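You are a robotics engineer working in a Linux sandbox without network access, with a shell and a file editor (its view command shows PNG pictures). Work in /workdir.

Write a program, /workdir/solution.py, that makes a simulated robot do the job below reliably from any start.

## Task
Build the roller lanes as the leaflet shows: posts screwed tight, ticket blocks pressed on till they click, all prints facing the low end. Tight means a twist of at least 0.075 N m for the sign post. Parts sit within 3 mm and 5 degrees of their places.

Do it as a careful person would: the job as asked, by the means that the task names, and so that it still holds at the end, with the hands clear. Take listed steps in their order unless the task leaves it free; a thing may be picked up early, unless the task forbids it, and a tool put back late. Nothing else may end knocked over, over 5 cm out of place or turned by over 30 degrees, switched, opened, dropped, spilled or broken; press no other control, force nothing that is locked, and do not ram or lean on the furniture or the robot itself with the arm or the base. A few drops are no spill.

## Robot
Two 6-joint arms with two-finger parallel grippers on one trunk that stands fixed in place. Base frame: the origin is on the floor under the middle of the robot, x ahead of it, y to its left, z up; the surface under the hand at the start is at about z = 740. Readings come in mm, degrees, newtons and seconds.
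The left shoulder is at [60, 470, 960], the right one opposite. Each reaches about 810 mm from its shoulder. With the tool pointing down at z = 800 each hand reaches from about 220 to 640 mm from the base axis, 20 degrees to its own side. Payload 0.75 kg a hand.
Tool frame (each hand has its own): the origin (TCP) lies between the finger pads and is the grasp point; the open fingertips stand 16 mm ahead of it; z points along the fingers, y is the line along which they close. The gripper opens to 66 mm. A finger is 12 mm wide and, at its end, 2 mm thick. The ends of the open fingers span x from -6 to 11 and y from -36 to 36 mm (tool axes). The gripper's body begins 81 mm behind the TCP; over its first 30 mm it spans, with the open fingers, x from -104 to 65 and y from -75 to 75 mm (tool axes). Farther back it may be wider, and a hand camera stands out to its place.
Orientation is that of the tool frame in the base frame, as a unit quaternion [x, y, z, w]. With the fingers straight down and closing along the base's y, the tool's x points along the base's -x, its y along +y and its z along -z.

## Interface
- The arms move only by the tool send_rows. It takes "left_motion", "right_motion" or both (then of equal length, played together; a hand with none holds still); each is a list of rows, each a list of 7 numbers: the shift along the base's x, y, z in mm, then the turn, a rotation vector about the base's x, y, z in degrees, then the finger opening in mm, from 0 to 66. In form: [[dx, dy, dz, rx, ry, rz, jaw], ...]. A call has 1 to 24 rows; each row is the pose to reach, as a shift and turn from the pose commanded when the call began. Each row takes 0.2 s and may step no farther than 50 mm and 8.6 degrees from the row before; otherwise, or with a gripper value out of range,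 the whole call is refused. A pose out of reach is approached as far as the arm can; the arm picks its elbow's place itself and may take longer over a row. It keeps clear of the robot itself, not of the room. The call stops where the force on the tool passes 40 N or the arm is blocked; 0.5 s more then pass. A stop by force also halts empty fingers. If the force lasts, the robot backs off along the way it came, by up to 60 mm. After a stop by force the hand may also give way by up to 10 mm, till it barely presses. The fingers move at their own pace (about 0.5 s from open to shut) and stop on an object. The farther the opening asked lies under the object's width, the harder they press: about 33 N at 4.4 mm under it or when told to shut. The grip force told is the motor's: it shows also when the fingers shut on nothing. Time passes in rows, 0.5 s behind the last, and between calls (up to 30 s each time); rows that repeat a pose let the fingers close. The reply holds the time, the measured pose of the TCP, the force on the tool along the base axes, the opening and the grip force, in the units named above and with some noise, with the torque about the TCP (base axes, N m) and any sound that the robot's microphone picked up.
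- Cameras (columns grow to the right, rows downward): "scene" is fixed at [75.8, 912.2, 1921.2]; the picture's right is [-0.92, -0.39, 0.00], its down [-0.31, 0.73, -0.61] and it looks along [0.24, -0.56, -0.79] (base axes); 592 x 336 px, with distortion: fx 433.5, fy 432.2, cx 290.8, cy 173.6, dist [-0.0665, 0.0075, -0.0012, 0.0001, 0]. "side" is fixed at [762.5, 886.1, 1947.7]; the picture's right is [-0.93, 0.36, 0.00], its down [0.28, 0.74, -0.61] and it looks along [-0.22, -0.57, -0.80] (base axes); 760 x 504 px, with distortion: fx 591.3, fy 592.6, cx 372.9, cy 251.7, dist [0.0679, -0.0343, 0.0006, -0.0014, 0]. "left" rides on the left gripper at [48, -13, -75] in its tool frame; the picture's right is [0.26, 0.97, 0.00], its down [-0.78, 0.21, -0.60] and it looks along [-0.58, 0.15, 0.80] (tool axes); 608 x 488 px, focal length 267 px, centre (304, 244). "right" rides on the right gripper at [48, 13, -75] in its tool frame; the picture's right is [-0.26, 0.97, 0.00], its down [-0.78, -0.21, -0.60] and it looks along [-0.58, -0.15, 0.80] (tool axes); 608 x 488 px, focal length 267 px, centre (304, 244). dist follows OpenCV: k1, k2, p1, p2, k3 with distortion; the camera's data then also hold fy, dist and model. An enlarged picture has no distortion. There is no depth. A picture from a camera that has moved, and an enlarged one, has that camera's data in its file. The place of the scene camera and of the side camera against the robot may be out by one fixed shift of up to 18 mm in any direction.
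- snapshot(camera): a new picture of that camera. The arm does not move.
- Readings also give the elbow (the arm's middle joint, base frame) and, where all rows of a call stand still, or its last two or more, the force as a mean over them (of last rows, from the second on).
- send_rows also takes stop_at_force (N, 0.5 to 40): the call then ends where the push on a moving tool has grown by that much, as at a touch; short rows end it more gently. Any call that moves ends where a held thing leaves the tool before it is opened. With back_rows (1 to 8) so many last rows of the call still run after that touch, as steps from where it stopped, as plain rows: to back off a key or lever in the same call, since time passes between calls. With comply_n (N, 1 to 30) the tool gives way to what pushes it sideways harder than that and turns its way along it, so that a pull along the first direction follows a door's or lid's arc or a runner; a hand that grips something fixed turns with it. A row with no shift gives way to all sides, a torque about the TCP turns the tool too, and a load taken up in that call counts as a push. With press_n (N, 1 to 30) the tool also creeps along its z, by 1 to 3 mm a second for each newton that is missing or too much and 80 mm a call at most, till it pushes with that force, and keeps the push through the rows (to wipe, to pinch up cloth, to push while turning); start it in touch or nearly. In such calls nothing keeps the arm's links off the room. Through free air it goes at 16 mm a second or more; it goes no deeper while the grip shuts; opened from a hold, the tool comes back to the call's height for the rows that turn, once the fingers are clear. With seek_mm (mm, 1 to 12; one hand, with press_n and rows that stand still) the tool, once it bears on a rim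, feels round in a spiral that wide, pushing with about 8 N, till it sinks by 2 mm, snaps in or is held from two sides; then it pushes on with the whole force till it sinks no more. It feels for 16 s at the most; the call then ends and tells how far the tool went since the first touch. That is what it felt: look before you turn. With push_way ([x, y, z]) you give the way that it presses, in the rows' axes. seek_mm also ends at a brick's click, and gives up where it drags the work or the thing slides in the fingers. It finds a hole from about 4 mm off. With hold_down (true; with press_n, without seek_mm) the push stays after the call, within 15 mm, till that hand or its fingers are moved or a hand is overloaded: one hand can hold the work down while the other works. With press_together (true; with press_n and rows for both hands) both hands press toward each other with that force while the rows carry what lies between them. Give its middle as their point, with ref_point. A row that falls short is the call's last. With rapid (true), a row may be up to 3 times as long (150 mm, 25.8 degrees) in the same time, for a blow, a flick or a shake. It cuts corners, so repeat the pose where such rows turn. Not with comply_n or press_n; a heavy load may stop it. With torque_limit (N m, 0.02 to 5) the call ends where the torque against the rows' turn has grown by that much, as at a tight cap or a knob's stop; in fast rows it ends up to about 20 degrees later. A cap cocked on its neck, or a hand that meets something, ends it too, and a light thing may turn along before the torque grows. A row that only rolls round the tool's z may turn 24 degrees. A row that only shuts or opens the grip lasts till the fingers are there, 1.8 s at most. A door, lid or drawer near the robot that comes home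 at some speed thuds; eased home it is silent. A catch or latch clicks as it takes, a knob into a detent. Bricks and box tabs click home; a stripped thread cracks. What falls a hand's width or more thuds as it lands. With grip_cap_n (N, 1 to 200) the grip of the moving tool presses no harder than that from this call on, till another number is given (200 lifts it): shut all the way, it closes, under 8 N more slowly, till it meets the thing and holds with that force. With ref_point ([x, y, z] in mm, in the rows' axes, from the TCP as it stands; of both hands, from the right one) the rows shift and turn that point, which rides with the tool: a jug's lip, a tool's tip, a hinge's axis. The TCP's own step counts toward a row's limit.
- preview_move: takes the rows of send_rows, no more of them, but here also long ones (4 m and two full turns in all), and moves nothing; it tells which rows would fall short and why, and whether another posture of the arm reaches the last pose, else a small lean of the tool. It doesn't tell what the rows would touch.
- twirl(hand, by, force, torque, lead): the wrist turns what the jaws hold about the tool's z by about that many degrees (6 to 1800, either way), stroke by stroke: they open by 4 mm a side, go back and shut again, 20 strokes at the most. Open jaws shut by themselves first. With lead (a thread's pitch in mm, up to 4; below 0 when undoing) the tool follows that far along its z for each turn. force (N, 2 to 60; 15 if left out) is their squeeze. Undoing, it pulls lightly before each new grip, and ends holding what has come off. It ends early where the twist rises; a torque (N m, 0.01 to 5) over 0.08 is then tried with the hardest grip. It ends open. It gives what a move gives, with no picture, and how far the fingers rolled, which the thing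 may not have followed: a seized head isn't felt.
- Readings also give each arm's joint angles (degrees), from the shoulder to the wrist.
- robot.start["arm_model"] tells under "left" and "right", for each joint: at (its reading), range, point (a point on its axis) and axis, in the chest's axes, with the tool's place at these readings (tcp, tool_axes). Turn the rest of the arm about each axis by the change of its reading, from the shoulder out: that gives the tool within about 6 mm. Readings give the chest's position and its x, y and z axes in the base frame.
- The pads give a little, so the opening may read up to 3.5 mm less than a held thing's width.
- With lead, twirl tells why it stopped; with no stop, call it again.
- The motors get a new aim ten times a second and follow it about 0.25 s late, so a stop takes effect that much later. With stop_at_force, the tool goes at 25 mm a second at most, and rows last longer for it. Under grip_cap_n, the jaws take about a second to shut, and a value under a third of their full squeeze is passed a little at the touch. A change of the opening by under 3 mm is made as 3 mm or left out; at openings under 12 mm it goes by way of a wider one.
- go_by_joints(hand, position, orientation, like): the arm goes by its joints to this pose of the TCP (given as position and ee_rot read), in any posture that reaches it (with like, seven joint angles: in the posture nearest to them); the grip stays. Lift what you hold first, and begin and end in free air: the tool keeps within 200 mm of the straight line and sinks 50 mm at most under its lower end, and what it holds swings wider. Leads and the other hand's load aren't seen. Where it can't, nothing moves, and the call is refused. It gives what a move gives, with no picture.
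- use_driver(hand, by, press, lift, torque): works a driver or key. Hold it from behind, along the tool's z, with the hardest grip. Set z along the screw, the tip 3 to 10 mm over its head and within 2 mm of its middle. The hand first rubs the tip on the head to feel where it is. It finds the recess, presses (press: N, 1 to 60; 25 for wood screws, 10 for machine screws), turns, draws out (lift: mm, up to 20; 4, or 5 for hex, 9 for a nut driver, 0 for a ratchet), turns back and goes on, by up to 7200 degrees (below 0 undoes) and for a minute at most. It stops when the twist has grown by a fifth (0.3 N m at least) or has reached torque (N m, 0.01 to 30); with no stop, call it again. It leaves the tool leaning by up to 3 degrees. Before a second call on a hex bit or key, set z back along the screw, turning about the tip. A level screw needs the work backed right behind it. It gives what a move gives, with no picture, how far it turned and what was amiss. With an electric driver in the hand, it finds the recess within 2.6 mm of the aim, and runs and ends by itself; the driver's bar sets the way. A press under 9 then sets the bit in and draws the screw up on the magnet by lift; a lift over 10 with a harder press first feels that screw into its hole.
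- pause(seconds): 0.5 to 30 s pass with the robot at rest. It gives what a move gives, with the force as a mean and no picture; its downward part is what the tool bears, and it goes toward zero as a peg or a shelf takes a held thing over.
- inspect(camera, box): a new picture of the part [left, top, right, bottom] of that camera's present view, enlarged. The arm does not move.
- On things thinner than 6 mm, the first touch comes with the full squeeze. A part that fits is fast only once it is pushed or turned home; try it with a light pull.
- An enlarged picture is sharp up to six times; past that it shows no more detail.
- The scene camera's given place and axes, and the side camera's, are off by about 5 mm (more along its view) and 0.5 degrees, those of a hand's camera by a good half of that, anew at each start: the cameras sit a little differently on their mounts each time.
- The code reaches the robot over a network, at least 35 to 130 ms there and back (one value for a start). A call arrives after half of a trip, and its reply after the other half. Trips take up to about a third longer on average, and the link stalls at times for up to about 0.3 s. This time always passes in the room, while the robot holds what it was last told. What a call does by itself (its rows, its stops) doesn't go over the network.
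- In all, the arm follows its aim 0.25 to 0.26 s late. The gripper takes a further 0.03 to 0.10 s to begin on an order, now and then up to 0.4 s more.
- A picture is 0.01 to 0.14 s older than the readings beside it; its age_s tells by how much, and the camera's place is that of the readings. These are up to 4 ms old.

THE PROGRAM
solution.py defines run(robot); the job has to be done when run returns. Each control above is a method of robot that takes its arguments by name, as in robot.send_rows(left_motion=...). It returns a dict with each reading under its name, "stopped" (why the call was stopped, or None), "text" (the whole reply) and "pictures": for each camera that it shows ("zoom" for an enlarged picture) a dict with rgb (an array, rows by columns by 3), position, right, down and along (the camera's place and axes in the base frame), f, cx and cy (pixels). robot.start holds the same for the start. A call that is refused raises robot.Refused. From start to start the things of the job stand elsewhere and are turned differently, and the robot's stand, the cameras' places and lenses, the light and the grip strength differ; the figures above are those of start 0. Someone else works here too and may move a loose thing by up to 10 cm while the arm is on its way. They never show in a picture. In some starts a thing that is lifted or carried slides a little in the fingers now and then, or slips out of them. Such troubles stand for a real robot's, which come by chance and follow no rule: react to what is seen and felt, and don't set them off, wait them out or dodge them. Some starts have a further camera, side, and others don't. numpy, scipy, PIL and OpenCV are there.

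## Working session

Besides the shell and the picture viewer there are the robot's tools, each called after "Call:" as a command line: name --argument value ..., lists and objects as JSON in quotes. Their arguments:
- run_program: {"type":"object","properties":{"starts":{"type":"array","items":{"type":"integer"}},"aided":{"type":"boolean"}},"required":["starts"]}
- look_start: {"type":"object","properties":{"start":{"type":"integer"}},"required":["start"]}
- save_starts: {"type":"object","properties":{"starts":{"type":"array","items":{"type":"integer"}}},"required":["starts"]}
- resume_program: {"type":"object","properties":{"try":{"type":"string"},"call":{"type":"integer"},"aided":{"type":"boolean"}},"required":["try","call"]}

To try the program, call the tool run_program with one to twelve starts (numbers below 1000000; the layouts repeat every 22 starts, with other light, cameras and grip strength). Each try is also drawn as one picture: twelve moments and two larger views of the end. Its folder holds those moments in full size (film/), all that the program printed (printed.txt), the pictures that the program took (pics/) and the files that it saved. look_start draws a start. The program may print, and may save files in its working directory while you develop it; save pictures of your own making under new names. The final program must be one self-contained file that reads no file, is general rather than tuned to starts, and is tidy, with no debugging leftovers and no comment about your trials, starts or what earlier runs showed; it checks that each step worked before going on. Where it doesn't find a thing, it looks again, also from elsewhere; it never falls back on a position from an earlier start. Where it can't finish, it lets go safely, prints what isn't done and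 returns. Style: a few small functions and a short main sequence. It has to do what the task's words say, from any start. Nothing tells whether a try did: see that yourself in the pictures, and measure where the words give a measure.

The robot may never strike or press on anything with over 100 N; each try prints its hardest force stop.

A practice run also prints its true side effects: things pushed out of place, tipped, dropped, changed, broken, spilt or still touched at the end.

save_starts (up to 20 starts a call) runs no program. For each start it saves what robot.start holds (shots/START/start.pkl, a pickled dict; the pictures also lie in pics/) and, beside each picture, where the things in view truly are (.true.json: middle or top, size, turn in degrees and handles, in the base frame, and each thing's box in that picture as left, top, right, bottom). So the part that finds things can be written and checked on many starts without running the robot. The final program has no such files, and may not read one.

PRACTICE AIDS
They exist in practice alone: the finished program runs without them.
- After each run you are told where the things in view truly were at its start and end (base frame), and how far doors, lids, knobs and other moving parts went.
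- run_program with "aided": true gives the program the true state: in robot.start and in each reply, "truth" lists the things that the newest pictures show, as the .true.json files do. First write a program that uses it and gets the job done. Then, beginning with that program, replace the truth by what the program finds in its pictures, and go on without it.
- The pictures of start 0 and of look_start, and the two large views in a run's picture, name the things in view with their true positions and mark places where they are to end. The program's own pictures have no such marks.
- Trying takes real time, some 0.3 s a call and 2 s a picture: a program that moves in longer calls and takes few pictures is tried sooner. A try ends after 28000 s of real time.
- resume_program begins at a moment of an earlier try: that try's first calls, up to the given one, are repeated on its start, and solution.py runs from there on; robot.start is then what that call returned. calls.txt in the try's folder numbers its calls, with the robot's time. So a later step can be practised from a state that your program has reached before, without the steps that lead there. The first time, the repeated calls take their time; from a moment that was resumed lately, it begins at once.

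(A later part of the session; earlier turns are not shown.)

```bash
cd /workdir && cat src/h_find.py src/i_plan.py
```

```text
# ---------------------------------------------------------------- finding things

SURE, LIKELY = 0.9, 0.66


def mosaic(views, colours, z):
    """How much of some colours the views show over each cell of the table, at a height."""
    total, weight, grid = 0.0, 1e-16, np.float32(GRID + z * UP)
    for view in views:
        into = np.float32(inverse(view.camera))
        seen = cv2.transform(grid, into[:3])
        at = np.float32(view.pixels(seen))
        masks = np.uint8(np.dstack([view.clear, np.any([view.colours[colour] for colour in colours], 0)]))
        clear, coloured = cv2.split(cv2.remap(masks, at, None, cv2.INTER_NEAREST))
        trust = clear * (seen[..., 2] > 15) / np.einsum("ijk,ijk->ij", seen, seen) ** 2
        total, weight = total + trust * coloured, weight + trust
    return np.float32(total / weight)


def patches(mask, least, area):
    """The parts of a mask that are at least so wide and so large."""
    wide = grown(1 - grown(1 - np.uint8(mask), least / 2), least / 2)
    _, labels, stats, _ = cv2.connectedComponentsWithStats(wide)
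    return wide * (stats[labels, cv2.CC_STAT_AREA] * CELL ** 2 > area)


def filled(points, size=SIZE):
    return cv2.fillConvexPoly(np.zeros(size[::-1], np.float32), cv2.convexHull(np.int32(points)), 1)


def best_cover(mask, points):
    """The flat pose at which the outline of some points covers a mask best, with least of the mask around it."""
    half, best = int(length(points[:, :2]).max() / CELL) + 8, (-np.inf, None)
    for yaw in np.arange(0, 180, 6):
        inside = filled(np.rint(carry(flat(0, 0, 0, yaw), points)[:, :2] / CELL + half), (2 * half + 1,) * 2)
        around = grown(inside, 14) - grown(inside, 4)
        score = cv2.filter2D(mask, -1, inside / inside.sum() - 0.8 * around / around.sum(), borderType=0)
        at = np.unravel_index(score.argmax(), score.shape)
        if score[at] > best[0]:
            best = score[at], flat(*GRID[at], yaw)
    return best


def facing(camera, place, mark):
    """How squarely a camera looks at a mark."""
    middle, across, up, _ = mark
    return unit(carry(inverse(place), camera[:3, 3]) - middle) @ unit(np.cross(across, up))


def marks_agree(view, kind, place):
    """From 1 down to -1 for each mark in view: whether prints and holes show where they should, and only there."""
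    total, grid = 0.0, lattice((1, 1), (15, 15))
    for mark in kind.marks:
        middle, across, up, sign = mark
        seen = carry(inverse(view.camera) @ place, middle + grid @ [across, up])
        shown = view.shows(seen)
        if facing(view.camera, place, mark) > 0.3 and shown.mean() > 0.75:
            light = view.pick(view.smooth, view.pixels(seen[shown]))[:, :2].sum(1)
            ramp = np.c_[grid[shown], np.ones(len(light))]
            share, faint = (50, 0.38) if kind.name == "header" else (12, 0.11)
            dim, bright = np.percentile(light / (ramp @ np.linalg.lstsq(ramp, light, rcond=None)[0]), [share, 85])
            total += sign * np.clip(1.8 * ((1 - dim / bright) / faint - 1), -1, 1)
    return total


def best_fit(views, shape, guess, lattices, spread, hiders=(), reaches=(10, 6, 4, 3, 2, 2)):
    """The best fit from a guess and from scans round it, which grow wider while no fit is good."""
    fits = [Fit(views, shape, guess, spread, reaches, hiders)]
    for steps in lattices:
        fits += [Fit(views, shape, start, spread, reaches, hiders) for start in scan(views[0], shape, guess, steps, hiders)]
        best = max(fits, key=lambda fit: fit.count * fit.share)
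        if best.share > 0.68:
            break
    return best


def consensus(views, kind, shape, base, rest, hiders):
    """How well the nearest views show a thing that rests near a base, and the pose that they give it."""
    def worth(view):
        seen = carry(inverse(view.camera) @ base @ rest, shape.cloud)
        return view.shows(seen).mean() ** 2 / length(seen).mean()

    views, steps = sorted(views, key=worth)[-3:], lattice((10, 10, 0, 0, 0, 4), (9, 9, 1, 1, 1, 3))
    fits = [best_fit([view], shape.at(rest), base, [steps], (4, 4, 3, 1, 2, 3), hiders, (5, 3, 2)) for view in views]
    weights = np.array([fit.count * fit.share for fit in fits]) + 1e-6
    shares = [fit.share + 0.1 * marks_agree(view, kind, fit.place @ rest) for view, fit in zip(views, fits)]
    step = np.average([step_of(inverse(base) @ fit.place) for fit in fits], 0, weights)
    return np.average(shares, weights=weights), stepped(base, step) @ rest


def locate(views, kind, shape, count, free, ground, hiders):
    """Scores and places for so many things of a kind on the free cells of the table, or for as many as show."""
    outlines, places = [carry(rest, kind.painted.cloud) for rest in kind.rests[:3]], []
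    masks = [mosaic(views, kind.colours, TABLE + np.clip(14, top / 2, top)) for top in np.max(outlines, 1)[:, 2]]
    for _ in range(count + 3):
        found = []
        for rest, points, mask in zip(kind.rests, outlines, masks):
            cover, where = best_cover(mask * free, points)
            covered = filled(cells(carry(where, points)))
            for flip in (0, 180) if cover > 0.3 else ():
                base = where @ flat(0, 0, np.average(ground, weights=covered), flip)
                share, place = consensus(views, kind, shape, base, rest, hiders)
                found.append((share + 0.2 * cover - kind.unusual * (rest is not kind.rests[0]), place, covered))
        if not found or sum(score > SURE for score, _ in places) == count:
            break
        score, place, covered = max(found, key=lambda f: f[0])
        free = free * (1 - grown(covered, 2))
        places.append((score, place))
    say("  locate", kind.name, np.array([score for score, _ in places]))
    return [(score, place) for score, place in sorted(places, key=lambda p: -p[0])[:count] if score > LIKELY]


def unexplained(view, kind, things, free):
    """What speaks for a stray part at each pixel over the free cells: its colours, and edges; known things count little."""
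    into, ends = inverse(view.camera), GRID[::50, ::50].reshape(-1, 3) + TABLE * UP
    ends = ends[carry(into, ends)[:, 2] > 50]
    warp = cv2.findHomography(np.float32(cells(ends)), view.pixels(carry(into, ends)))[0]
    seen = view.clear * cv2.warpPerspective(np.float32(free), warp, tuple(view.size))
    covers = {thing: cv2.dilate(view.cover(thing.shape, into @ thing.place), np.ones((5, 5))) for thing in things}
    signs = []
    for colour in kind.colours:
        known = sum(covers[thing] for thing in things if thing.kind.entry or colour in thing.kind.colours[:2] and thing.kind.name == "deck") > 0
        coloured = cv2.dilate(cv2.erode(np.uint8(view.colours[colour]), np.ones((3, 3))), np.ones((7, 7)))
        signs.append(np.where(known, 0.2 * coloured, 1.3 * coloured - 0.3))
    known = sum(covers[thing] for thing in things if thing.kind.entry) > 0
    return np.float32([seen * np.max(signs, 0), seen * np.where(known, 0.3, 1) * length(view.slopes)]).transpose(1, 2, 0)


def twins(kind, place):
    """The poses that give a part much the same outline: slid along and rolled round its length, and end for end."""
    sizes = np.ptp(kind.shape.cloud, axis=0)
    across, _, along = np.eye(3)[np.argsort(sizes)]
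    slides = [pose(share * sizes * along) for share in (-0.2, 0, 0.2)]
    return np.array([place @ a @ b @ c for a, b, c in itertools.product(slides, spins(along, 45), spins(across, 180))])


def breed(views, signs, kind, tops, spots, turns, spreads, edges):
    """Evolves lines of poses of a part that rests on some tops; gives the best of each line and how well it shows."""
    draw = np.random.default_rng(0)
    points = draw.choice(kind.shape.cloud, 70)
    weights = np.c_[kind.painted.distance(points) < 0.1, np.full(len(points), edges)] / len(points)
    for spread in spreads:
        cloud = (points - kind.pivot) @ turns.swapaxes(-1, -2) + spots[..., None, :]
        gap = (cloud[..., 2] - under(tops, cloud)).min(-1)
        fall = (gap - gap.clip(0, 14))[..., None] * UP
        cloud, spots = cloud - fall[..., None, :], spots - fall
        shown = sum(view.pick(cv2.GaussianBlur(sign, (0, 0), spread / 2), view.pixels(carry(inverse(view.camera), cloud)))
                    for view, sign in zip(views, signs))
        scores = (shown * weights).sum((-2, -1)) * np.exp(-((spots[..., 2] - under(tops, spots)) / 130) ** 2)
        best = np.arange(len(scores))[:, None], np.argsort(-scores)[:, np.arange(250) % min(scores.shape[1], 25)]
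        spots, turns = spots[best], turns[best]
        found = sorted(zip(scores.max(1), map(pose, spots[:, 0], turns[:, 0])), key=lambda find: -find[0])
        noise = draw.normal(0, spread, (2, *spots.shape)) * draw.uniform(size=(*spots.shape[:2], 1))
        spots, turns = spots + noise[0], turn(1.5 * noise[1].reshape(-1, 3)).reshape(turns.shape) @ turns
    return found


def hunt(views, kind, things, free):
    """Rough poses for a part where most of its colour is unexplained."""
    signs, tops = [unexplained(view, kind, things, free) for view in views], -grown(-heights(things), 4)
    spots = GRID[free * grown(tops, 50) > TABLE]
    turns = Rotation.random(30000, 0).as_matrix().reshape(15, -1, 3, 3)
    score, place = breed(views, signs, kind, tops, np.random.default_rng(0).choice(spots, turns.shape[:2]), turns, (12, 10, 8), 0)[0]
    say("  hunt", kind.name, "%.2f" % score, place[:3, 3])
    if score < 0.2:
        return []
    turns = turns[:, :600]
    place = breed(views, signs, kind, tops, np.tile(place[:3, 3], (15, 600, 1)), turns, (10, 8, 6, 5, 4, 3), 0.5)[0][1]
    lines = twins(kind, place)[:, None]
    found = breed(views, signs, kind, tops, lines[..., :3, 3], lines[..., :3, :3], (8, 6, 5, 4, 3, 3, 2, 2), 2)
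    return [place @ pose(-kind.pivot) for _, place in found[:8]]


def make_out(views, kind, guesses, hiders):
    """How well the views show a part in the best of some rough poses, and the pose that they give it."""
    def worth(view):
        return len(view.samples(kind.shape, guesses[0], hiders)[0])

    near, centred = sorted(views, key=worth)[-5:], kind.shape.at(pose(-kind.middle))
    fits = [Fit(near, centred, guess @ pose(kind.middle), (4, 4, 4, 6, 6, 6), (10, 6, 4, 3), hiders) for guess in guesses]
    place = max(fits, key=lambda fit: fit.count * fit.share).place
    base = flat(*place[:3, 3], yaw_of(place))
    share, place = consensus(near, kind, kind.shape, base, inverse(base) @ place @ pose(-kind.middle), hiders)
    inside = carry(place, (kind.painted.cloud + kind.pivot) / 2)
    tint = np.median([view.pick(view.colours[kind.colours[0]], view.pixels(carry(inverse(view.camera), inside))).mean()
                      for view in near])
    say("    tint", "%.2f %.2f" % (share, tint))
    return share - max(0.3 - tint, 0), place


# ---------------------------------------------------------------- planning

Grip = namedtuple("Grip", "arm k nudge opening")
DEAR = 7.0
NUDGES = np.array(list(itertools.product((0, -15, 15, -30, 30, -45, 45), (0, -8, 8, -20, 20, -32, 32, -44, 44, -54, 54))))


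def strain(arm, tools, lift=0.0):
    """What tool poses cost an arm: leaning, the ends of its range and earlier mishaps count, out of reach is endless."""
    lean, costs = angle(tools[..., :3, 2], -UP), np.full(tools.shape[:-2], np.inf)
    near = (lean < 75) & (arm.stretch(tools) < REACH)
    if near.any():
        spare = np.minimum(arm.spare(tools[near]), arm.spare(pose(lift * UP) @ tools[near]) + 3)
        far = (arm.stretch(tools[near]) - 560).clip(0)
        costs[near] = np.where(spare > 3, (lean[near] / 40) ** 2 + (far / 40) ** 2 + 6 / spare.clip(1), np.inf)
    for mishap in arm.mishaps:
        costs += 2.5 * (length((tools - mishap)[..., :3, 3]) < 90) * (abs(tools - mishap)[..., :3, :3].max((-2, -1)) < 0.3)
    return costs


def cheapest(costs, limit=DEAR):
    """The indices of an array's entries under a limit, the least first."""
    under = np.argwhere(costs < limit)
    return [tuple(index) for index in under[np.argsort(costs[costs < limit], kind="stable")]]


def raised(arm, tool, by):
    """A pose higher up, drawn in toward the shoulder as far as the reach needs it."""
    tool = shifted(tool, by * UP)
    inward = unit((arm.shoulder - tool[:3, 3]) * [1, 1, 0])
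    while arm.stretch(tool) > REACH - 2 and length((arm.shoulder - tool[:3, 3])[:2]) > 200:
        tool = shifted(tool, 2 * inward)
    return tool


def askew(kind, place, k, nudge):
    """The tool poses of some grips, turned about the point held: round the upright, and rolled across the jaws."""
    tools, points = place @ kind.grips[k], carry(place, kind.points[k])
    tools[..., :3, 3] -= points
    tools[..., :3, :] = turn(nudge[0] * UP) @ turn(nudge[1] * unit(np.cross(tools[..., :3, 1], UP))) @ tools[..., :3, :]
    tools[..., :3, 3] += points
    return tools


class Takes:
    """The ways for an arm to take a part. A loose part may be met askew, as the closing fingers swing it into line."""

    def __init__(self, arm, thing, relief, nudged):
        self.arm, self.thing, self.relief = arm, thing, relief
        kind, place = thing.kind, thing.place
        self.nudges = NUDGES if nudged and not thing.fixture else NUDGES[:1]
        self.costs = np.full((len(self.nudges), len(kind.grips)), np.inf)
        axes = place[2, :3] @ kind.grips[:, :3, :3]
        ks = np.flatnonzero((axes[:, 2] < -0.2) & (abs(axes[:, 1]) < 0.6))
        for costs, nudge in zip(self.costs, self.nudges):
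            costs[ks] = strain(arm, askew(kind, place, ks, nudge), 10) + kind.costs[ks] + length(nudge) / 20

    def grip(self, n, k):
        """This way as a grip, or None where the hand has no room."""
        kind, place, nudge = self.thing.kind, self.thing.place, self.nudges[n]
        tool, slant = askew(kind, place, k, nudge), 0.6 * abs(nudge[0]) + 0.4 * abs(nudge[1]) * (kind.name != "roller")
        for play, least in ((12, -2.5), (5, -3)) if n else ((12, 0.5),):
            opening = kind.opening(k, play + round(slant))
            if (self.relief.admits(tool, opening, least) and self.relief.admits(backed(tool, 20), opening) and kind.fits(k)
                    and (not n or self.swings(tool, opening, k, nudge))):
                return Grip(self.arm, k, nudge, opening)

    def swings(self, tool, opening, k, nudge):
        """Whether the fingers get round the part as it lies, and it has room to swing into line."""
        kind, place = self.thing.kind, self.thing.place
        swung = carry(askew(kind, place, k, nudge * [1, 0]) @ inverse(kind.grips[k]), kind.shape.cloud)
        return self.relief.room(swung[swung[:, 2] > TABLE + 12], 2) > -8 and apart(hand(opening), tool, kind.shape, place) > 1.4


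class Sets:
    """What it costs an arm to set a part down, in each grip, at the best of some places."""

    def __init__(self, arm, kind, places, relief):
        self.arm, self.kind, self.places, self.relief = arm, kind, places, relief
        self.costs = strain(arm, places[:, None] @ kind.grips, kind.entry + 15) + kind.costs
        self.least, self.tried = self.costs.min(0, initial=np.inf), set()

    def cost(self, k):
        while (n := self.costs[:, k].argmin(), k) not in self.tried and self.costs[n, k] < DEAR:
            self.tried.add((n, k))
            tool, opening = self.places[n] @ self.kind.grips[k], self.kind.opening(k, 7)
            free = self.relief.admits(tool, opening) and self.kind.fits(k)
            self.costs[n, k] += 0.7 * (not self.relief.admits(tool, opening, 3, 4)) if free else np.inf
        self.least[k] = self.costs[n, k] if self.costs[n, k] < DEAR else np.inf
        return self.least[k]


class Relay:
    """What it costs an arm to hand a part on to the arm that sets it down, in each grip."""

    def __init__(self, arm, onward):
        self.arm, self.kind, self.onward, self.relief = arm, onward.kind, onward, onward.relief
        self.least, self.known = self.kind.costs + onward.least.min() + 2.5, {}

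    def cost(self, k):
        kind = self.kind
        if kind.likeness[k] not in self.known and len(self.known) < 100 and kind.fits(k):
            self.known[kind.likeness[k]] = 2 + meeting(self.arm, inverse(kind.grips[k]), kind.widths[k], self.onward, 3, 7)[0]
        return self.known.get(kind.likeness[k], np.inf)


@lru_cache(maxsize=2)
def offers(arm):
    """Tool poses in which an arm can hold a part out to the other one, and their costs."""
    tools = np.array([pointing((x, arm.sign * 15, 985), heading, lean, -arm.sign * toward) for x in (330, 400)
                      for heading in range(0, 360, 20) for lean in (15, 35, 55, 72) for toward in range(0, 181, 30)])
    spare = np.minimum(arm.spare(tools), arm.spare(tools @ pose((0, 0, -60))))
    return tools[spare > 8], 6 / spare[spare > 8]


def meeting(giver, hold, width, onward, tries=15, clear=5):
    """The best way to pass a held part to the other hand: its cost, the giver's pose and the taker's grip."""
    taker, kind, (tools, costs), best = onward.arm, onward.kind, offers(giver), (np.inf, None, None)
    takings = hold @ kind.grips
    splay = angle(takings[:, :3, 2], Z)
    elsewhere = length(carry(hold, kind.points) - (2.5, 0, 8)) > 2 * clear
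    awkward = np.where(elsewhere & (splay > 55), ((splay - 100) / 60) ** 2, np.inf)
    for k, in cheapest(awkward + onward.least, 2 * DEAR)[:600]:
        if awkward[k] + onward.least[k] > best[0] or not tries:
            break
        room = apart(hand(round(width)), np.eye(4), hand(kind.opening(k)), takings[k])
        if room > clear and apart(hand(round(width)), np.eye(4), hand(66), backed(takings[k], 55)) > clear + 2:
            spare = np.minimum(taker.spare(tools @ takings[k]), taker.spare(tools @ backed(takings[k], 70)))
            gap = giver.sign * (tools @ [0, 0, -HAND, 1] - tools @ takings[k] @ [0, 0, -HAND, 1])[:, 1]
            total = np.where((spare > 8) & (gap > 170), costs + 6 / spare.clip(1) + 60 / gap.clip(1), np.inf) + awkward[k]
            free = (n for n, in cheapest(total) if onward.relief.admits(tools[n], width, 30)
                    and onward.relief.admits(tools[n] @ takings[k], 66, 30))
            n = next(free, None)
            cost = np.inf if n is None else total[n] + onward.cost(k) + max(7 - room, 0)
            tries -= cost < np.inf
            if cost < best[0]:
                best = cost, tools[n], k
    return best


def plan(take, onward, limit):
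    """The cost and the grip of the cheapest way under a limit to take a part and pass it on, or set it down."""
    best, floor = (limit, None), take.costs + onward.least
    for n, k in cheapest(floor, limit):
        if floor[n, k] > best[0] - 0.3:
            break
        grip = take.grip(n, k) if take.costs[n, k] + onward.least[k] < best[0] else None
        if grip and take.costs[n, k] + onward.cost(k) < best[0]:
            best = take.costs[n, k] + onward.cost(k), grip
    return best


def tiptoe(point, heading, lean, toward):
    """A tool pose that has the lowest corner of the shut finger tips at a point, and that corner."""
    tool, tips = pointing(point, heading, lean, toward), corners((-4, 10), (-2, 2), [17])
    tip = np.average(tips, 0, np.exp(-2 * tips @ tool[2, :3]))
    return tool @ pose(-tip), tip


def pokes(arms, point, push=0 * X):
    """The ways to touch a point with the shut finger tips and go on by a push, the easiest first: arm, tool and tip."""
    ways = itertools.product(range(0, 360, 30), range(0, 61, 10), range(0, 360, 20))
    tools, tips = map(np.array, zip(*(tiptoe(point, *way) for way in ways)))
    costs = [np.maximum(strain(arm, tools, 20), strain(arm, pose(push) @ tools)) for arm in arms]
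    return [(arms[side], tools[n], tips[n]) for side, n in cheapest(np.array(costs))]


def shoves(thing, tops):
    """Starting points and pushes that bring a part out from among other things, the most useful first."""
    cloud, found = carry(thing.place, thing.shape.cloud), []
    walls, steps = [grown(tops, margin) for margin in (0, 24)], np.arange(0, 71, 5)[:, None, None]
    for way in turn(np.arange(0, 360, 10)[:, None] * UP) @ X:
        hit, hemmed = ((under(wall, cloud + steps * way) > cloud[:, 2] + 5).mean(1) for wall in walls)
        run = np.cumprod(hit < hit[0] + 0.04).sum() - 1
        ahead, aside = (cloud - thing.middle) @ way, abs((cloud - thing.middle) @ np.cross(way, UP))
        rear = (aside < 16) & (ahead < ahead[aside < 16].min(initial=0) + 8)
        if run > 4 and rear.any():
            start = cloud[rear].mean(0) - 14 * way
            start[2] = max(cloud[rear, 2].max() - 14, under(walls[0], start + steps[:run + 3] * way).max() + 4)
            found += [(hemmed[run] - run / 100, start, (5 * run + 8) * way)] * int(start[2] < cloud[rear, 2].max() - 4)
    return [way[1:] for way in sorted(found, key=lambda way: way[0])]


def travel(arm, goal, relief, load):
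    """Swings an arm to a pose, over or round whatever is in between."""
    points = np.vstack([fingers(round(arm.width)).cloud[::3], PALM_POINTS, load[::2]])
    ends = np.array([arm.tool, goal])
    rooms = np.array([relief.room(carry(tool, points)) for tool in ends])

    def clear(tool, climb):
        return relief.room(carry(tool, points)) > min(28, *(rooms - 4 + climb * length((ends - tool)[:, :3, 3])))

    asides = [(0, up) for up in range(0, 300, 50)] + [(90, 0), (90, 90)]
    for climb, (away, back) in itertools.product((0.5, 0.2, 0), sorted(itertools.product(asides, repeat=2), key=np.sum)):
        marks = [raised(arm, backed(tool, by), up) for tool, (by, up) in zip(ends, (away, back)) if by or up]
        joints = arm.joints(np.array([arm.tool, *marks, goal]))
        path = np.vstack([np.linspace(a, b, 8 + int(abs(b - a).max() / 3)) for a, b in zip(joints, joints[1:])])
        if all(arm.spare(mark) > 0 for mark in marks) and all(clear(arm.forward(q), climb) for q in path):
            if climb < 0.5: say("  low way", climb)
            return arm.swing(*marks, goal)
    raise Trouble("no free way for the %s hand" % arm.side)
```

```bash
cd /workdir && cat src/j_bench.py
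```

```text
# ---------------------------------------------------------------- knowing the table

SEATS = {"holder": {"rail": [flat(x, 0, 0) for x in (0, 50, 100)], "post": [flat(x, 40, 0) for x in (160, 215)],
                    "stop": [flat(185, y, -12) for y in (-35, -85)]},
         "deck": {"post": [flat(x, STUD_LINE, 0) for x in LANES], "rail": [flat(x, 0, 0) for x in RAIL_LINES],
                  "roller": [flat(x, *axle) for axle in AXLES for x in LANES],
                  "yellow block": [flat(LANES[0], PIN_LINE, 0)], "orange block": [flat(LANES[1], PIN_LINE, 0)],
                  "stop": [flat(x, STOP_LINE, 6) for x in LANES], "header": [flat(0, STUD_LINE, 100)]}}
COUNTS = {"deck": 1, "mat": 1, "holder": 1, "yellow block": 1, "orange block": 1, "header": 1, "roller": 8,
          "rail": 3, "post": 2, "stop": 2}
SURVEY = [(270, 430, 0), (420, 430, 0), (500, 420, 22), (480, 150, 22), (410, 160, 0), (270, 150, 0)]


class Bench:
    """The two arms and all that is known of the table."""

    def __init__(self, robot):
        self.robot, self.arms = robot, [Arm(robot, "left"), Arm(robot, "right")]
        self.things, self.lost, self.ground, self.table, self.troubles = [], {}, TABLE, None, 0

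    def other(self, arm):
        return self.arms[arm is self.arms[0]]

    def all(self, name):
        return [thing for thing in self.things if thing.kind.name == name]

    def one(self, name):
        for thing in self.all(name):
            return thing
        raise Trouble("the %s is not to be seen" % name)

    def seats(self, fixture):
        """A fixture's seats in the leaflet's order, the far ones of a step first: the kind, the seat and what is in it."""
        for name, seats in SEATS[fixture.kind.name].items():
            for seat in sorted(seats, key=lambda seat: -(fixture.place @ seat)[0, 3]):
                there = (thing for thing in self.all(name) if thing.fixture is fixture and abs(thing.local - seat)[:3, 3].max() < 1)
                yield KINDS[name], seat, next(there, None)

    def forget(self, thing):
        self.things.remove(thing)
        self.lost[thing.kind.name] = thing.middle

    def held(self, arm):
        return next((thing for thing in self.things if thing.fixture is arm), None)

    def lying(self, *without):
        return [thing for thing in self.things if thing not in without and thing.fixture not in (*self.arms, *without)]

    def loose(self):
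        return [thing for thing in self.things if thing.kind.entry and not thing.fixture]

    def relief(self, *without):
        return Relief(self.lying(*without), self.ground)

    def hiders(self, near, *without):
        return [(thing.shape, thing.place) for thing in self.lying(*without) if length(thing.middle - near) < 200]

    def whole(self, fixture, *without):
        """A fixture's shape with all that sits in it."""
        return sum((thing.shape.at(thing.local) for thing in self.things
                    if thing.fixture is fixture and thing not in without), fixture.shape)

    def go(self, arm, goal):
        other, load = self.other(arm), self.held(arm)
        aloft = [(hand(round(other.width)), other.tool)] + [(t.shape, t.place) for t in self.things if t.fixture is other]
        travel(arm, goal, Relief(self.lying(), self.ground, aloft),
               carry(load.local, load.shape.cloud) if load else np.empty((0, 3)))

    def park(self, arm):
        if length(arm.miss(arm.home)) > 30:
            self.go(arm, arm.home)


def snap(arm, part=None):
    reply = arm.robot.inspect(camera=arm.side, box=list(part)) if part else arm.robot.snapshot(camera=arm.side)
    return View(arm, reply["pictures"]["zoom" if part else arm.side])


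def level(where, z):
    return flat(*where[:2, 3], z, yaw_of(where))


def viewpoint(arm, target, heading, lean, toward, distance):
    """A tool pose whose camera sees a target over the finger tips."""
    tool = pointing((0, 0, 0), heading, lean, toward)
    return shifted(tool, target - tool[:3, :3] @ (arm.lens[:3, 3] + distance * unit([-0.32, 0.08 * arm.sign, 1])))


def tour(bench, poses):
    """Pictures from some poses for each arm, while the other one keeps away."""
    views = []
    for arm in bench.arms:
        bench.park(bench.other(arm))
        for tool in poses(arm):
            bench.go(arm, tool)
            views.append(snap(arm).behind(bench.held(arm)))
    return views


def overview(bench):
    """Pictures of the whole table, from other headings when a trouble persists."""
    heading = (0, 0, 20, -20, 10)[bench.troubles]
    return tour(bench, lambda arm: [raised(arm, pointing((x, arm.sign * y, 1090), heading, lean), 0) for x, y, lean in SURVEY])


def table_in(views):
    """The cells that show wood, and those of the whole table top."""
    wood = mosaic(views, ["wood"], TABLE) > 0.5
    return wood, filled(np.argwhere(patches(wood, 14, 16000))[:, ::-1])


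def round_about(arm, deck):
    """Ten unlike poses from which an arm's camera sees the deck."""
    draws = np.random.default_rng(2).uniform((-50, -50, -200, 0, -110, 230), (50, 50, 70, 35, 20, 400), (1500, 6))
    tools = (viewpoint(arm, deck[:3, 3] + (x, y, 0), arm.sign * heading, lean, arm.sign * toward, distance)
             for x, y, heading, lean, toward, distance in draws)
    tools = itertools.islice((tool for tool in tools if tool[2, 3] > 930 and tool[0, 3] < 600 and arm.spare(tool) > 8), 10)
    return sorted(tools, key=lambda tool: arm.joints(tool)[5])


def learn_arms(bench, views):
    """Calibrates both arms on the deck, which some first views show."""
    outline = carry(KINDS["deck"].rests[0], DECK.cloud)
    deck = level(best_cover(mosaic(views, KINDS["deck"].colours, DECK_TOP) * table_in(views)[1], outline)[1], DECK_TOP)
    views, free = tour(bench, lambda arm: round_about(arm, deck)), (20, 20, 20, 5, 5, 5)
    for steps in (lattice((48, 48, 0, 0, 0, 8), (29, 29, 1, 1, 1, 5)), lattice((12, 12, 0, 0, 0, 2), (9, 9, 1, 1, 1, 3))):
        fits = [best_fit([view], DECK, deck, [steps], free, reaches=(16, 10, 6, 4, 3, 2, 2)) for view in views]
        turned = [Fit([view], DECK, fit.place @ flat(0, 0, 0, 180), free, (4, 3, 2)) for view, fit in zip(views, fits)]
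        say("  flip", sum(fit.count for fit in fits), sum(fit.count for fit in turned), np.array([fit.share for fit in fits]))
        if sum(fit.count for fit in turned) > sum(fit.count for fit in fits):
            fits, deck = turned, deck @ flat(0, 0, 0, 180)
        sights = [sight_of(view, fit) for view, fit in zip(views, fits) if fit.share > 0.6]
        if min(sum(view.arm is arm for view, _, _ in sights) for arm in bench.arms) < 3:
            raise Trouble("the deck is not to be seen")
        deck, misses = calibrate(bench.arms, sights, deck)
        say("  calibrated", misses)


def take_stock(bench, views):
    """Finds the fixtures, the loose parts and, as rising ground, whatever else stands on the table.

    It gives the finds that are in doubt.
    """
    wood, bench.table = table_in(views)
    free, ground, doubtful = bench.table, heights([]), []
    bench.things = [thing for thing in bench.things if thing.fixture or thing.kind.name in ("deck", "holder")]
    for name, count in COUNTS.items():
        kind, known = KINDS[name], bench.all(name)
        if name == "yellow block":
            strange = patches(free * ~wood * (grown(ground, 10) == TABLE), 60, 20000)
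            bench.ground = TABLE + 2 * CELL * cv2.distanceTransform(strange, cv2.DIST_L2, 3)
            free = bench.table * (1 - grown(strange, 6))
        if name in ("deck", "holder"):
            find_fixture(bench, views, kind, free * (ground == TABLE))
        elif count > len(known):
            taken = heights([thing for thing in bench.lying() if thing.kind.name != "mat"]) > TABLE
            hiders = [(thing.shape, thing.place) for thing in bench.lying()]
            for score, place in locate(views, kind, kind.shape, count - len(known), free * ~taken, ground, hiders):
                (doubtful if score < SURE and kind.entry else bench.things).append(Thing(kind, place))
        if name in ("deck", "mat", "holder"):
            ground = heights(bench.all(name), ground)
    return doubtful


def find_fixture(bench, views, kind, free):
    if not bench.all(kind.name):
        bench.things.append(Thing(kind, np.eye(4)))
        if kind.name == "holder":
            bench.things += [Thing(part, seat, bench.things[-1]) for part, seat, _ in bench.seats(bench.things[-1])]
    fixture = bench.one(kind.name)
    places = locate(views, kind, bench.whole(fixture), 1, free, heights([]), ())
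    if not places:
        raise Trouble("the %s is not to be seen" % kind.name)
    fixture.local = level(places[0][1], DECK_TOP if kind.name == "deck" else HOLDER_TOP)


def find_stray(bench, views, kind, doubtful, near):
    """Looks for a missing part among doubtful finds, in the empty seats and on top of the things near by."""
    things, free = bench.lying(), bench.table * (grown(bench.ground, 30) == TABLE) * near
    hiders = [(thing.shape, thing.place) for thing in things]
    homes = [Thing(kind, seat, fixture) for fixture in map(bench.one, SEATS)
             for part, seat, there in bench.seats(fixture) if part is kind and not there]
    homes += [thing for thing in doubtful if thing.kind is kind and thing not in things]
    found = [make_out(views, kind, [thing.place], hiders) for thing in homes]
    for _ in range(2):
        if guesses := hunt(views, kind, things, free):
            found.append(make_out(views, kind, guesses, hiders))
            things.append(Thing(kind, found[-1][1]))
    score, place = max(found, key=lambda find: find[0], default=(0, np.eye(4)))
    say("  stray", kind.name, "%.2f" % score, carry(place, kind.middle), np.array([score for score, _ in found]))
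    show(sorted(views, key=lambda view: len(view.samples(kind.shape, place, hiders)[0]))[-2:], [(kind.shape, place)], hiders)
    if score > LIKELY:
        bench.things.append(next((home for home in homes if kind.sits(place, home.place)), Thing(kind, place, stray=True)))


def find_missing(bench, views, doubtful):
    """Looks for missing parts from all sides: first round where they were last seen, then everywhere."""
    for name, count in COUNTS.items():
        if KINDS[name].entry and count > len(bench.all(name)):
            lost = bench.lost.get(name) if bench.troubles < 3 else None
            spot = flat(*(bench.one("deck").middle if lost is None else lost)[:2], DECK_TOP)
            more = tour(bench, lambda arm: [raised(arm, tool, 70) for tool in round_about(arm, spot)[::2]])
            near = lost is None or length((GRID - lost)[..., :2]) < 220
            for _ in range(count - len(bench.all(name))):
                find_stray(bench, views + more, KINDS[name], doubtful, near)


def wider_view(bench, view, shape, place):
    """A picture from a pose near by that shows more of a shape; the hand comes back after it."""
    arm, here, trial = view.arm, view.tool, copy(view)

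    def worth(tool):
        trial.read = arm.joints(tool) - arm.offsets
        shown = min(len(trial.samples(shape, place)[0]), 450)
        return shown - length((tool - here)[:3, 3]) / 2 - 4 * length(turn_of(tool @ inverse(here)))

    tools = [shifted(here, step[:3] + 80 * UP) @ pose(by=step[3] * Y) for step in lattice((80, 80, 25, 20), (3, 3, 2, 3))]
    bench.go(arm, max((tool for tool in tools if arm.spare(tool) > 3), key=worth, default=here))
    view = snap(arm).behind(bench.held(arm))
    bench.go(arm, here)
    return view


def sight_fixture(bench, view, fixture):
    """A fixture's pose as a hand's camera shows it, which cancels the arm's own error there."""
    shape, views = bench.whole(fixture), [view.behind(bench.held(view.arm))]
    if len(views[0].samples(shape, fixture.place)[0]) < 220:
        views.insert(0, wider_view(bench, views[0], shape, fixture.place))
    lattices = lattice((9, 9, 0, 0, 0, 2), (9, 9, 1, 1, 1, 3)), lattice((21, 21, 0, 0, 0, 7), (17, 17, 1, 1, 1, 9))
    fit = best_fit(views, shape, fixture.place, lattices, (2, 2, 2, 0.6, 0.6, 0.8))
    say("  fixture", fixture.kind.name, len(views), "%.2f" % fit.share, fit.count, step_of(inverse(fixture.place) @ fit.place), fit.doubt)
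    show(views, [(shape, fit.place)])
    if fit.share < 0.4:
        raise Trouble("the %s is not where it was" % fixture.kind.name)
    fixture.local = level(fit.place, fixture.local[2, 3])
    return fit.place


def sight_part(views, thing, hiders, spread=(4, 4, 2.5, 1.5, 1.5, 4)):
    """The pose of a loose part, or of one in the other hand."""
    guess = flat(*thing.middle, yaw_of(thing.place))
    shape = thing.shape.at(inverse(guess) @ thing.place)
    fit = best_fit(views, shape, guess, [lattice((10, 10, 0, 0, 0, 8), (11, 11, 1, 1, 1, 5))], spread, hiders, (8, 5, 3, 2, 2))
    say("  part", thing.kind.name, "%.2f" % fit.share, fit.count, step_of(inverse(guess) @ fit.place), fit.doubt)
    show(views, [(shape, fit.place)], hiders)
    if fit.share < 0.4:
        raise Trouble("the %s is not where it was" % thing.kind.name)
    return fit.place @ inverse(guess) @ thing.place


def sight_held(views, thing):
    """Finds where a part really sits in the fingers: they centre it, but it can slide along the pads and swing."""
    if views[0].width < 1.2:
        raise Trouble("the %s has slipped out" % thing.kind.name)
    thing.local = stepped(np.eye(4), step_of(thing.local @ thing.grip) * [1, 0, 1, 0, 1, 0]) @ inverse(thing.grip)
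    shape, tool = thing.shape.at(thing.local), views[0].tool
    lattices = lattice((10, 0, 8, 0, 14, 0), (17, 1, 9, 1, 23, 1)), lattice((22, 0, 14, 0, 45, 0), (23, 1, 13, 1, 31, 1))
    fit = best_fit(views, shape, tool, lattices, (3, 0.6, 3, 0.8, 4, 0.8))
    say("  held", thing.kind.name, "%.2f" % fit.share, fit.count, step_of(inverse(views[0].tool) @ fit.place), fit.doubt)
    show(views, [(shape, fit.place)])
    if fit.share < 0.4:
        raise Trouble("the %s can't be made out in the hand" % thing.kind.name)
    thing.local = inverse(tool) @ fit.place @ thing.local


def examine(bench, thing):
    """Reads from close by which way round a printed part lies."""
    kind, relief, looks = thing.kind, bench.relief(), []
    pairs, scores = list(zip(kind.marks[::2], kind.marks[1::2])), 0
    for arm, heading, lean, toward in itertools.product(bench.arms, range(0, 360, 30), (0, 20, 40), range(0, 360, 45)):
        tool = viewpoint(arm, thing.middle, heading, lean, toward, 230)
        square = min(max(facing(tool @ arm.lens, thing.place, mark) for mark in pair) for pair in pairs)
        if square > 0.35 and arm.spare(tool) > 6 and relief.admits(tool, 66, 25):
            looks.append((min(square, 0.65) - strain(arm, tool) / 20, arm, tool))
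    for _, arm, tool in sorted(looks, key=lambda look: -look[0])[:40:min(len(looks) // 4 + 1, 10)]:
        bench.park(bench.other(arm))
        arm.grip(66)
        bench.go(arm, tool)
        column, row = carry(inverse(arm.lens) @ inverse(arm.tool), thing.middle)[:2] * 267 / 220 + (304, 244)
        half = 30 + 1.2 * length(kind.shape.cloud - kind.middle).max()
        view = snap(arm, np.clip([column - half, row - half, column + half, row + half], 0, [608, 488] * 2).astype(int).tolist())
        place = sight_part([view], thing, bench.hiders(thing.middle, thing))
        pivot = np.mean([mark[0] for mark in kind.marks[:2]], 0)
        twins = [place @ about(pivot, by) for by in (0 * Z, 180 * Z, 180 * X, 180 * Y)[:2 * len(pairs)]]
        scores += np.array([marks_agree(view, kind, twin) for twin in twins])
        say("  marks", np.array(scores))
        if max(scores) > max(len(pairs) - 0.5, sorted(scores)[-2] + 1):
            thing.local, thing.examined = twins[np.argmax(scores)], True
            return
    raise Trouble("the print of the %s can't be made out" % kind.name)
```

```bash
cd /workdir && cat src/k_skills.py
```

```text
# ---------------------------------------------------------------- handling

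BETWEEN = (152, 70, 456, 314)


def withdraw(arm):
    arm.line(backed(arm.tool, 20), pace=6)
    arm.line(raised(arm, arm.tool, 50))


def close_on(arm, tool, opening, width, name, askance=0):
    """Moves in along the fingers and shuts them on something of a known width."""
    arm.grip(opening)
    arm.line(backed(tool, 16), pace=15)
    arm.approach(backed(tool, 12), within=0.8, tries=4, way=tool[:3, 2])
    arm.advance(backed(tool, 12), tool, 5)
    say("  at grip", arm.miss(tool))
    if length(arm.miss(tool)) > 7:
        raise Trouble("something is in the way to the %s" % name)
    if length(arm.miss(tool)) > 1.5:
        arm.advance(arm.tool, tool, 2)
        say("  at grip again", arm.miss(tool))
    arm.grip(0)
    state(arm, "  shut")
    if not max(width - 4, 1.2) < arm.width < width + 2.5 + askance / 3:
        raise Trouble("the fingers missed the %s" % name)


def pick(bench, thing, grip):
    """Looks at a part, takes it and lifts it. A grip from aslant goes down till a finger touches the table."""
    arm, kind, relief, holder = grip.arm, thing.kind, bench.relief(), thing.fixture
    hovers = (raised(arm, backed(askew(kind, thing.place, grip.k, grip.nudge), 55), up) for up in range(0, 200, 15))
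    bench.park(bench.other(arm))
    arm.grip(66)
    bench.go(arm, next(tool for tool in hovers if relief.admits(tool, 66, 8)))
    if holder:
        place = sight_fixture(bench, snap(arm), holder) @ thing.local
    else:
        place = thing.local = sight_part([snap(arm)], thing, bench.hiders(thing.middle, thing))
    tool = askew(kind, place, grip.k, grip.nudge)
    room = bench.relief(thing).room(carry(tool, fingers(grip.opening).cloud), 0)
    sink = np.clip(room + 1, 0, 3) if grip.nudge[1] and room < 6 else 0
    bench.forget(thing)
    close_on(arm, shifted(tool, -sink * UP), grip.opening, kind.widths[grip.k], kind.name, length(grip.nudge))
    bench.things.append(thing)
    thing.fixture, thing.grip, thing.stray = arm, kind.grips[grip.k], False
    thing.local = inverse(thing.grip) if grip.nudge.any() else inverse(arm.tool) @ place
    arm.line(raised(arm, arm.tool, min(kind.entry + 12, 24) if holder else 12), pace=4)
    state(arm, "  lifted")
    arm.line(raised(arm, arm.tool, 40))
    if grip.nudge.any():
        sight_held([snap(arm)], thing)


def hand_over(bench, thing, offer, k, taker):
    giver, kind = thing.fixture, thing.kind
    bench.park(taker)
    bench.go(giver, offer)
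    sight_held([snap(giver)], thing)
    taker.grip(66)
    bench.go(taker, backed(thing.place @ kind.grips[k], 55))
    place = sight_part([snap(taker)], thing, [(hand(round(giver.width)), giver.tool)], (4, 4, 4, 1.5, 1.5, 1.5))
    close_on(taker, place @ kind.grips[k], kind.opening(k), kind.widths[k], kind.name)
    thing.local, thing.fixture, thing.grip = inverse(taker.tool) @ place, taker, kind.grips[k]
    giver.grip(min(giver.width + 16, 66))
    giver.line(backed(giver.tool, 60), pace=10)
    state(taker, "  has it")
    bench.park(giver)


def best_place(arm, thing, places, relief):
    """Of some places for a held part, the one that suits the hand best, and its cost."""
    tools = places @ inverse(thing.local)
    costs, opening = strain(arm, tools, thing.kind.entry + 15), min(round(arm.width) + 6, 66)
    for margin, least, toll in ((2, 0.5, 0), (0, -1.5, 2)):
        for n, in cheapest(costs, DEAR + 2):
            if relief.admits(tools[n], opening, least, margin):
                return places[n], costs[n] + toll
    return None, np.inf


def lower(arm, tool, point, height, push=0):
    """Comes in line over a pose and goes down in stages till the hand is held up; gives the height that is left."""
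    arm.line(shifted(tool, (height + 11) * UP))
    arm.approach(shifted(tool, height * UP), point)
    say("  over", arm.miss(shifted(tool, height * UP), point), turn_of(tool @ inverse(arm.tool)))
    stages = np.linspace(height, -3, int(height / 7) + 2)
    for above, below in zip(stages, stages[1:]):
        arm.advance(shifted(tool, above * UP), shifted(tool, below * UP), 3)
        say("    stage %.1f" % below, arm.miss(shifted(tool, below * UP), point), arm.force)
        if -arm.miss(tool, point)[2] > below + (4 if arm.force[2] > 5 else 9):
            break
    if push:
        arm.press(-push * UP, point)
    state(arm, "  lowered %s" % arm.miss(tool, point))
    return -arm.miss(tool, point)[2]


def insert(bench, thing, seat, aside):
    """Carries a held part over its seat on the deck, lowers it and lets go; gives whether it went in."""
    arm, kind, deck, relief = thing.fixture, thing.kind, bench.one("deck"), bench.relief()
    bench.go(arm, raised(arm, deck.place @ seat @ inverse(thing.local), kind.entry + 25))
    views = [snap(arm, BETWEEN), snap(arm)]
    sight_held(views, thing)
    place = sight_fixture(bench, views[1], deck) @ pose((*aside, 0)) @ seat
    if best_place(arm, thing, place[None], relief)[0] is None:
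        return False
    tool, arm.snapped = place @ inverse(thing.local), False
    if lower(arm, tool, thing.local[:3, 3], kind.entry + 3, kind.push) > kind.home:
        show([snap(arm)], [])
        arm.relax()
        arm.line(shifted(tool, (kind.entry + 12) * UP), pace=5)
        return False
    thing.local, thing.fixture, thing.fast = seat, deck, arm.snapped
    let_go(arm, relief)
    check_seat(bench, arm, thing)
    return True


def check_seat(bench, arm, thing):
    view = snap(arm)
    seat = sight_fixture(bench, view, thing.fixture) @ thing.local
    hiders = [(bench.whole(thing.fixture, thing), seat @ inverse(thing.local))]
    fit = Fit([view], thing.shape, seat, (1, 1, 4, 2, 2, 2), (8, 5, 3, 2, 2), hiders)
    say("  seat", thing.kind.name, "%.2f" % fit.share, fit.count, step_of(inverse(seat) @ fit.place), fit.doubt)
    show([view], [(thing.shape, fit.place)], hiders)
    if not thing.fast and (fit.share < 0.45 or (abs(step_of(inverse(seat) @ fit.place)) > (2.5, 2.5, 5, 4.5, 4.5, 4.5)).any()):
        bench.forget(thing)
        raise Trouble("the %s doesn't sit well" % thing.kind.name)


def let_go(arm, relief):
    openings = [min(round(arm.width) + play, 66) for play in (14, 11, 8)]
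    arm.relax()
    arm.grip(next((opening for opening in openings if relief.admits(arm.tool, opening, -1)), openings[-1]))
    withdraw(arm)


def free_spots(bench, thing, arm, avoid=0):
    """Flat poses on the table, near an arm, that leave a part well away from all else."""
    near_deck = grown(heights(bench.all("deck")), 50) > TABLE
    taken = (heights(bench.lying(thing), bench.ground) > TABLE) | (bench.table == 0) | (avoid > 0) | near_deck
    room = CELL * cv2.distanceTransform(np.uint8(~taken), cv2.DIST_L2, 5)
    spots = GRID[::10, ::10][room[::10, ::10] > length(thing.shape.cloud - thing.kind.middle).max() + 20]
    spots = spots[np.argsort(abs(length((spots - arm.shoulder)[:, :2]) - 400) + length((spots - thing.middle)[:, :2]) / 4)]
    return np.reshape([flat(*spot[:2], TABLE, yaw) for spot in spots[:12] for yaw in range(0, 360, 45)], (-1, 4, 4))


def lay_down(bench, thing, place):
    arm, relief = thing.fixture, bench.relief()
    bench.go(arm, raised(arm, place @ inverse(thing.local), 35))
    with suppress(Trouble):
        sight_held([snap(arm)], thing)
    lower(arm, place @ inverse(thing.local), thing.local[:3, 3], 8)
    thing.local, thing.fixture = shifted(place, (thing.place - place)[:3, 3] * [1, 1, 0]), None
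    let_go(arm, relief)


def get_rid_of(bench, thing):
    """Lays a held part on the table in any way that the grip allows."""
    ways = (np.array(thing.kind.rests)[:, None] @ thing.kind.same).reshape(-1, 1, 4, 4)
    places = (free_spots(bench, thing, thing.fixture) @ ways).reshape(-1, 4, 4)
    place, _ = best_place(thing.fixture, thing, places, bench.relief())
    if place is None:
        raise Trouble("no room to lay the %s down" % thing.kind.name)
    lay_down(bench, thing, place)


def shove(bench, thing):
    """Pushes a part that can't be taken toward the open, with the shut finger tips; gives whether there was a way."""
    relief, around = bench.relief(), bench.relief(thing)
    inland = 1 - grown(1 - bench.table, 40)
    ways = ((arm, tool, tip, push) for start, push in shoves(thing, around.tops[0])
            if under(inland, thing.middle + push) for arm, tool, tip in pokes(bench.arms, start, push))
    for arm, tool, tip, push in ways:
        if relief.admits(tool, 0) and all(around.admits(shifted(tool, share * push), 0) for share in (0.3, 0.6, 1)):
            say("shove", arm.side, carry(tool, tip), push)
            bench.park(bench.other(arm))
            arm.grip(0)
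            bench.go(arm, raised(arm, tool, 45))
            bench.forget(thing)
            if lower(arm, shifted(tool, 3 * UP), tip, 18) < 3:
                arm.advance(tool, shifted(tool, push), 4)
                state(arm, "  shoved %s" % arm.miss(shifted(tool, push)))
            arm.relax()
            withdraw(arm)
            return True
    return False


def in_the_way(bench, thing):
    """The loose part that lies most in the way of the nearer hand."""
    shoulder = min((arm.shoulder for arm in bench.arms), key=lambda shoulder: length(shoulder - thing.middle))
    front = thing.middle + 60 * unit((shoulder - thing.middle) * [1, 1, 0])
    gaps = {other: length(carry(other.place, other.shape.cloud) - front).min() for other in bench.loose()}
    return min((other for other in gaps if other is not thing and gaps[other] < 150), key=gaps.get, default=None)


def move_aside(bench, thing, ways=None, avoid=0, others=2):
    """Takes a part and lays it down elsewhere, if need be after some others; gives whether that could be done.

    It comes to lie in one of some ways, or else as it lies now.
    """
    rest = inverse(flat(*thing.middle[:2], carry(thing.place, thing.shape.cloud)[:, 2].min())) @ thing.place
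    spots = np.vstack([free_spots(bench, thing, arm, avoid) for arm in bench.arms])
    places = np.vstack([spots @ way for way in ways or (thing.kind.rests if thing.stray else [rest])])
    sets = [Sets(arm, thing.kind, places, bench.relief(thing)) for arm in bench.arms]
    _, grip = choose(bench, [thing], sets)
    if grip:
        pick(bench, thing, grip)
        lay_down(bench, thing, ready(bench, thing, sets))
        return True
    other = others and in_the_way(bench, thing)
    return bool(other) and move_aside(bench, other, None, avoid, 0) and move_aside(bench, thing, ways, avoid, others - 1)


def choose(bench, things, sets):
    """The part that is easiest to bring to a place and its first grip, if there is one."""
    ways, best = [sets], (2 * DEAR, things[0], None)
    for _ in range(2):
        ways.append([Relay(arm, onward) for arm, onward in zip(bench.arms, ways[-1][::-1])])
    for nudged, hops, enough in ((0, 0, 1.2), (0, 1, 3.5), (1, 0, 4), (1, 1, 6), (0, 2, 9), (1, 2, 12)):
        for thing, onward in itertools.product(things, ways[hops]):
            if best[0] > enough:
                cost, grip = plan(Takes(onward.arm, thing, bench.relief(thing), nudged), onward, best[0])
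                best = (cost, thing, grip) if grip else best
    if best[2]: say("plan", best[1].kind.name, best[1].middle, "%.1f" % best[0], best[2].arm.side, best[2].nudge, step_of(best[1].kind.grips[best[2].k]))
    return best[1:]


def ready(bench, thing, sets):
    """Passes a held part between the hands till one can set it down well; gives the place for that."""
    for passes in range(4):
        arm = thing.fixture
        place, cost = best_place(arm, thing, sets[0].places, sets[0].relief)
        own, other = sets[::arm.sign]
        ways = (meeting(arm, thing.local, arm.width, onward) for onward in (other, Relay(other.arm, own)))
        way = next((way for way in ways if way[0] + 2 < cost), None) if cost > 3.5 and passes < 3 else None
        if not way:
            break
        say("hand over", cost, way[0], step_of(way[1]), step_of(thing.kind.grips[way[2]]))
        hand_over(bench, thing, *way[1:], other.arm)
    if place is None:
        get_rid_of(bench, thing)
        raise Trouble("the %s can't be set down in this grip" % thing.kind.name)
    say("insert", arm.side, "%.1f" % cost)
    return place


def install(bench, kind, seat):
    """Brings a part of a kind into a seat on the deck, by way of the other hand if need be."""
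    deck = bench.one("deck")
    base = inverse(deck.place)
    things = [thing for thing in bench.all(kind.name) if thing.fixture is not deck]
    if not things:
        raise Trouble("a %s is missing" % kind.name)
    strays = [thing for thing in things if thing.stray]
    sets = [Sets(arm, kind, deck.place @ seat @ kind.same, bench.relief(*strays)) for arm in bench.arms]
    thing = next((thing for thing in things if thing.fixture in bench.arms), None)
    if not thing:
        for unread in (thing for thing in things if not thing.examined):
            examine(bench, unread)
        thing, grip = choose(bench, strays or things, sets)
        if not grip and strays and len(things) > 1 and DECK.distance(carry(base, [thing.middle]))[0] > 40:
            bench.forget(thing)
            return install(bench, kind, seat)
        if not grip:
            moved = move_aside(bench, thing, kind.rests[:1]) or shove(bench, thing)
            raise Trouble("the %s lay badly" % kind.name if moved else "the %s is out of reach" % kind.name)
        pick(bench, thing, grip)
    for aside in ((0, 0), (1, 0), (-1, 0), (0, 2), (0, -2), (2, 0), (-2, 0)):
        if insert(bench, thing, base @ ready(bench, thing, sets), aside):
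            return
    raise Trouble("the %s doesn't go in" % kind.name)
```

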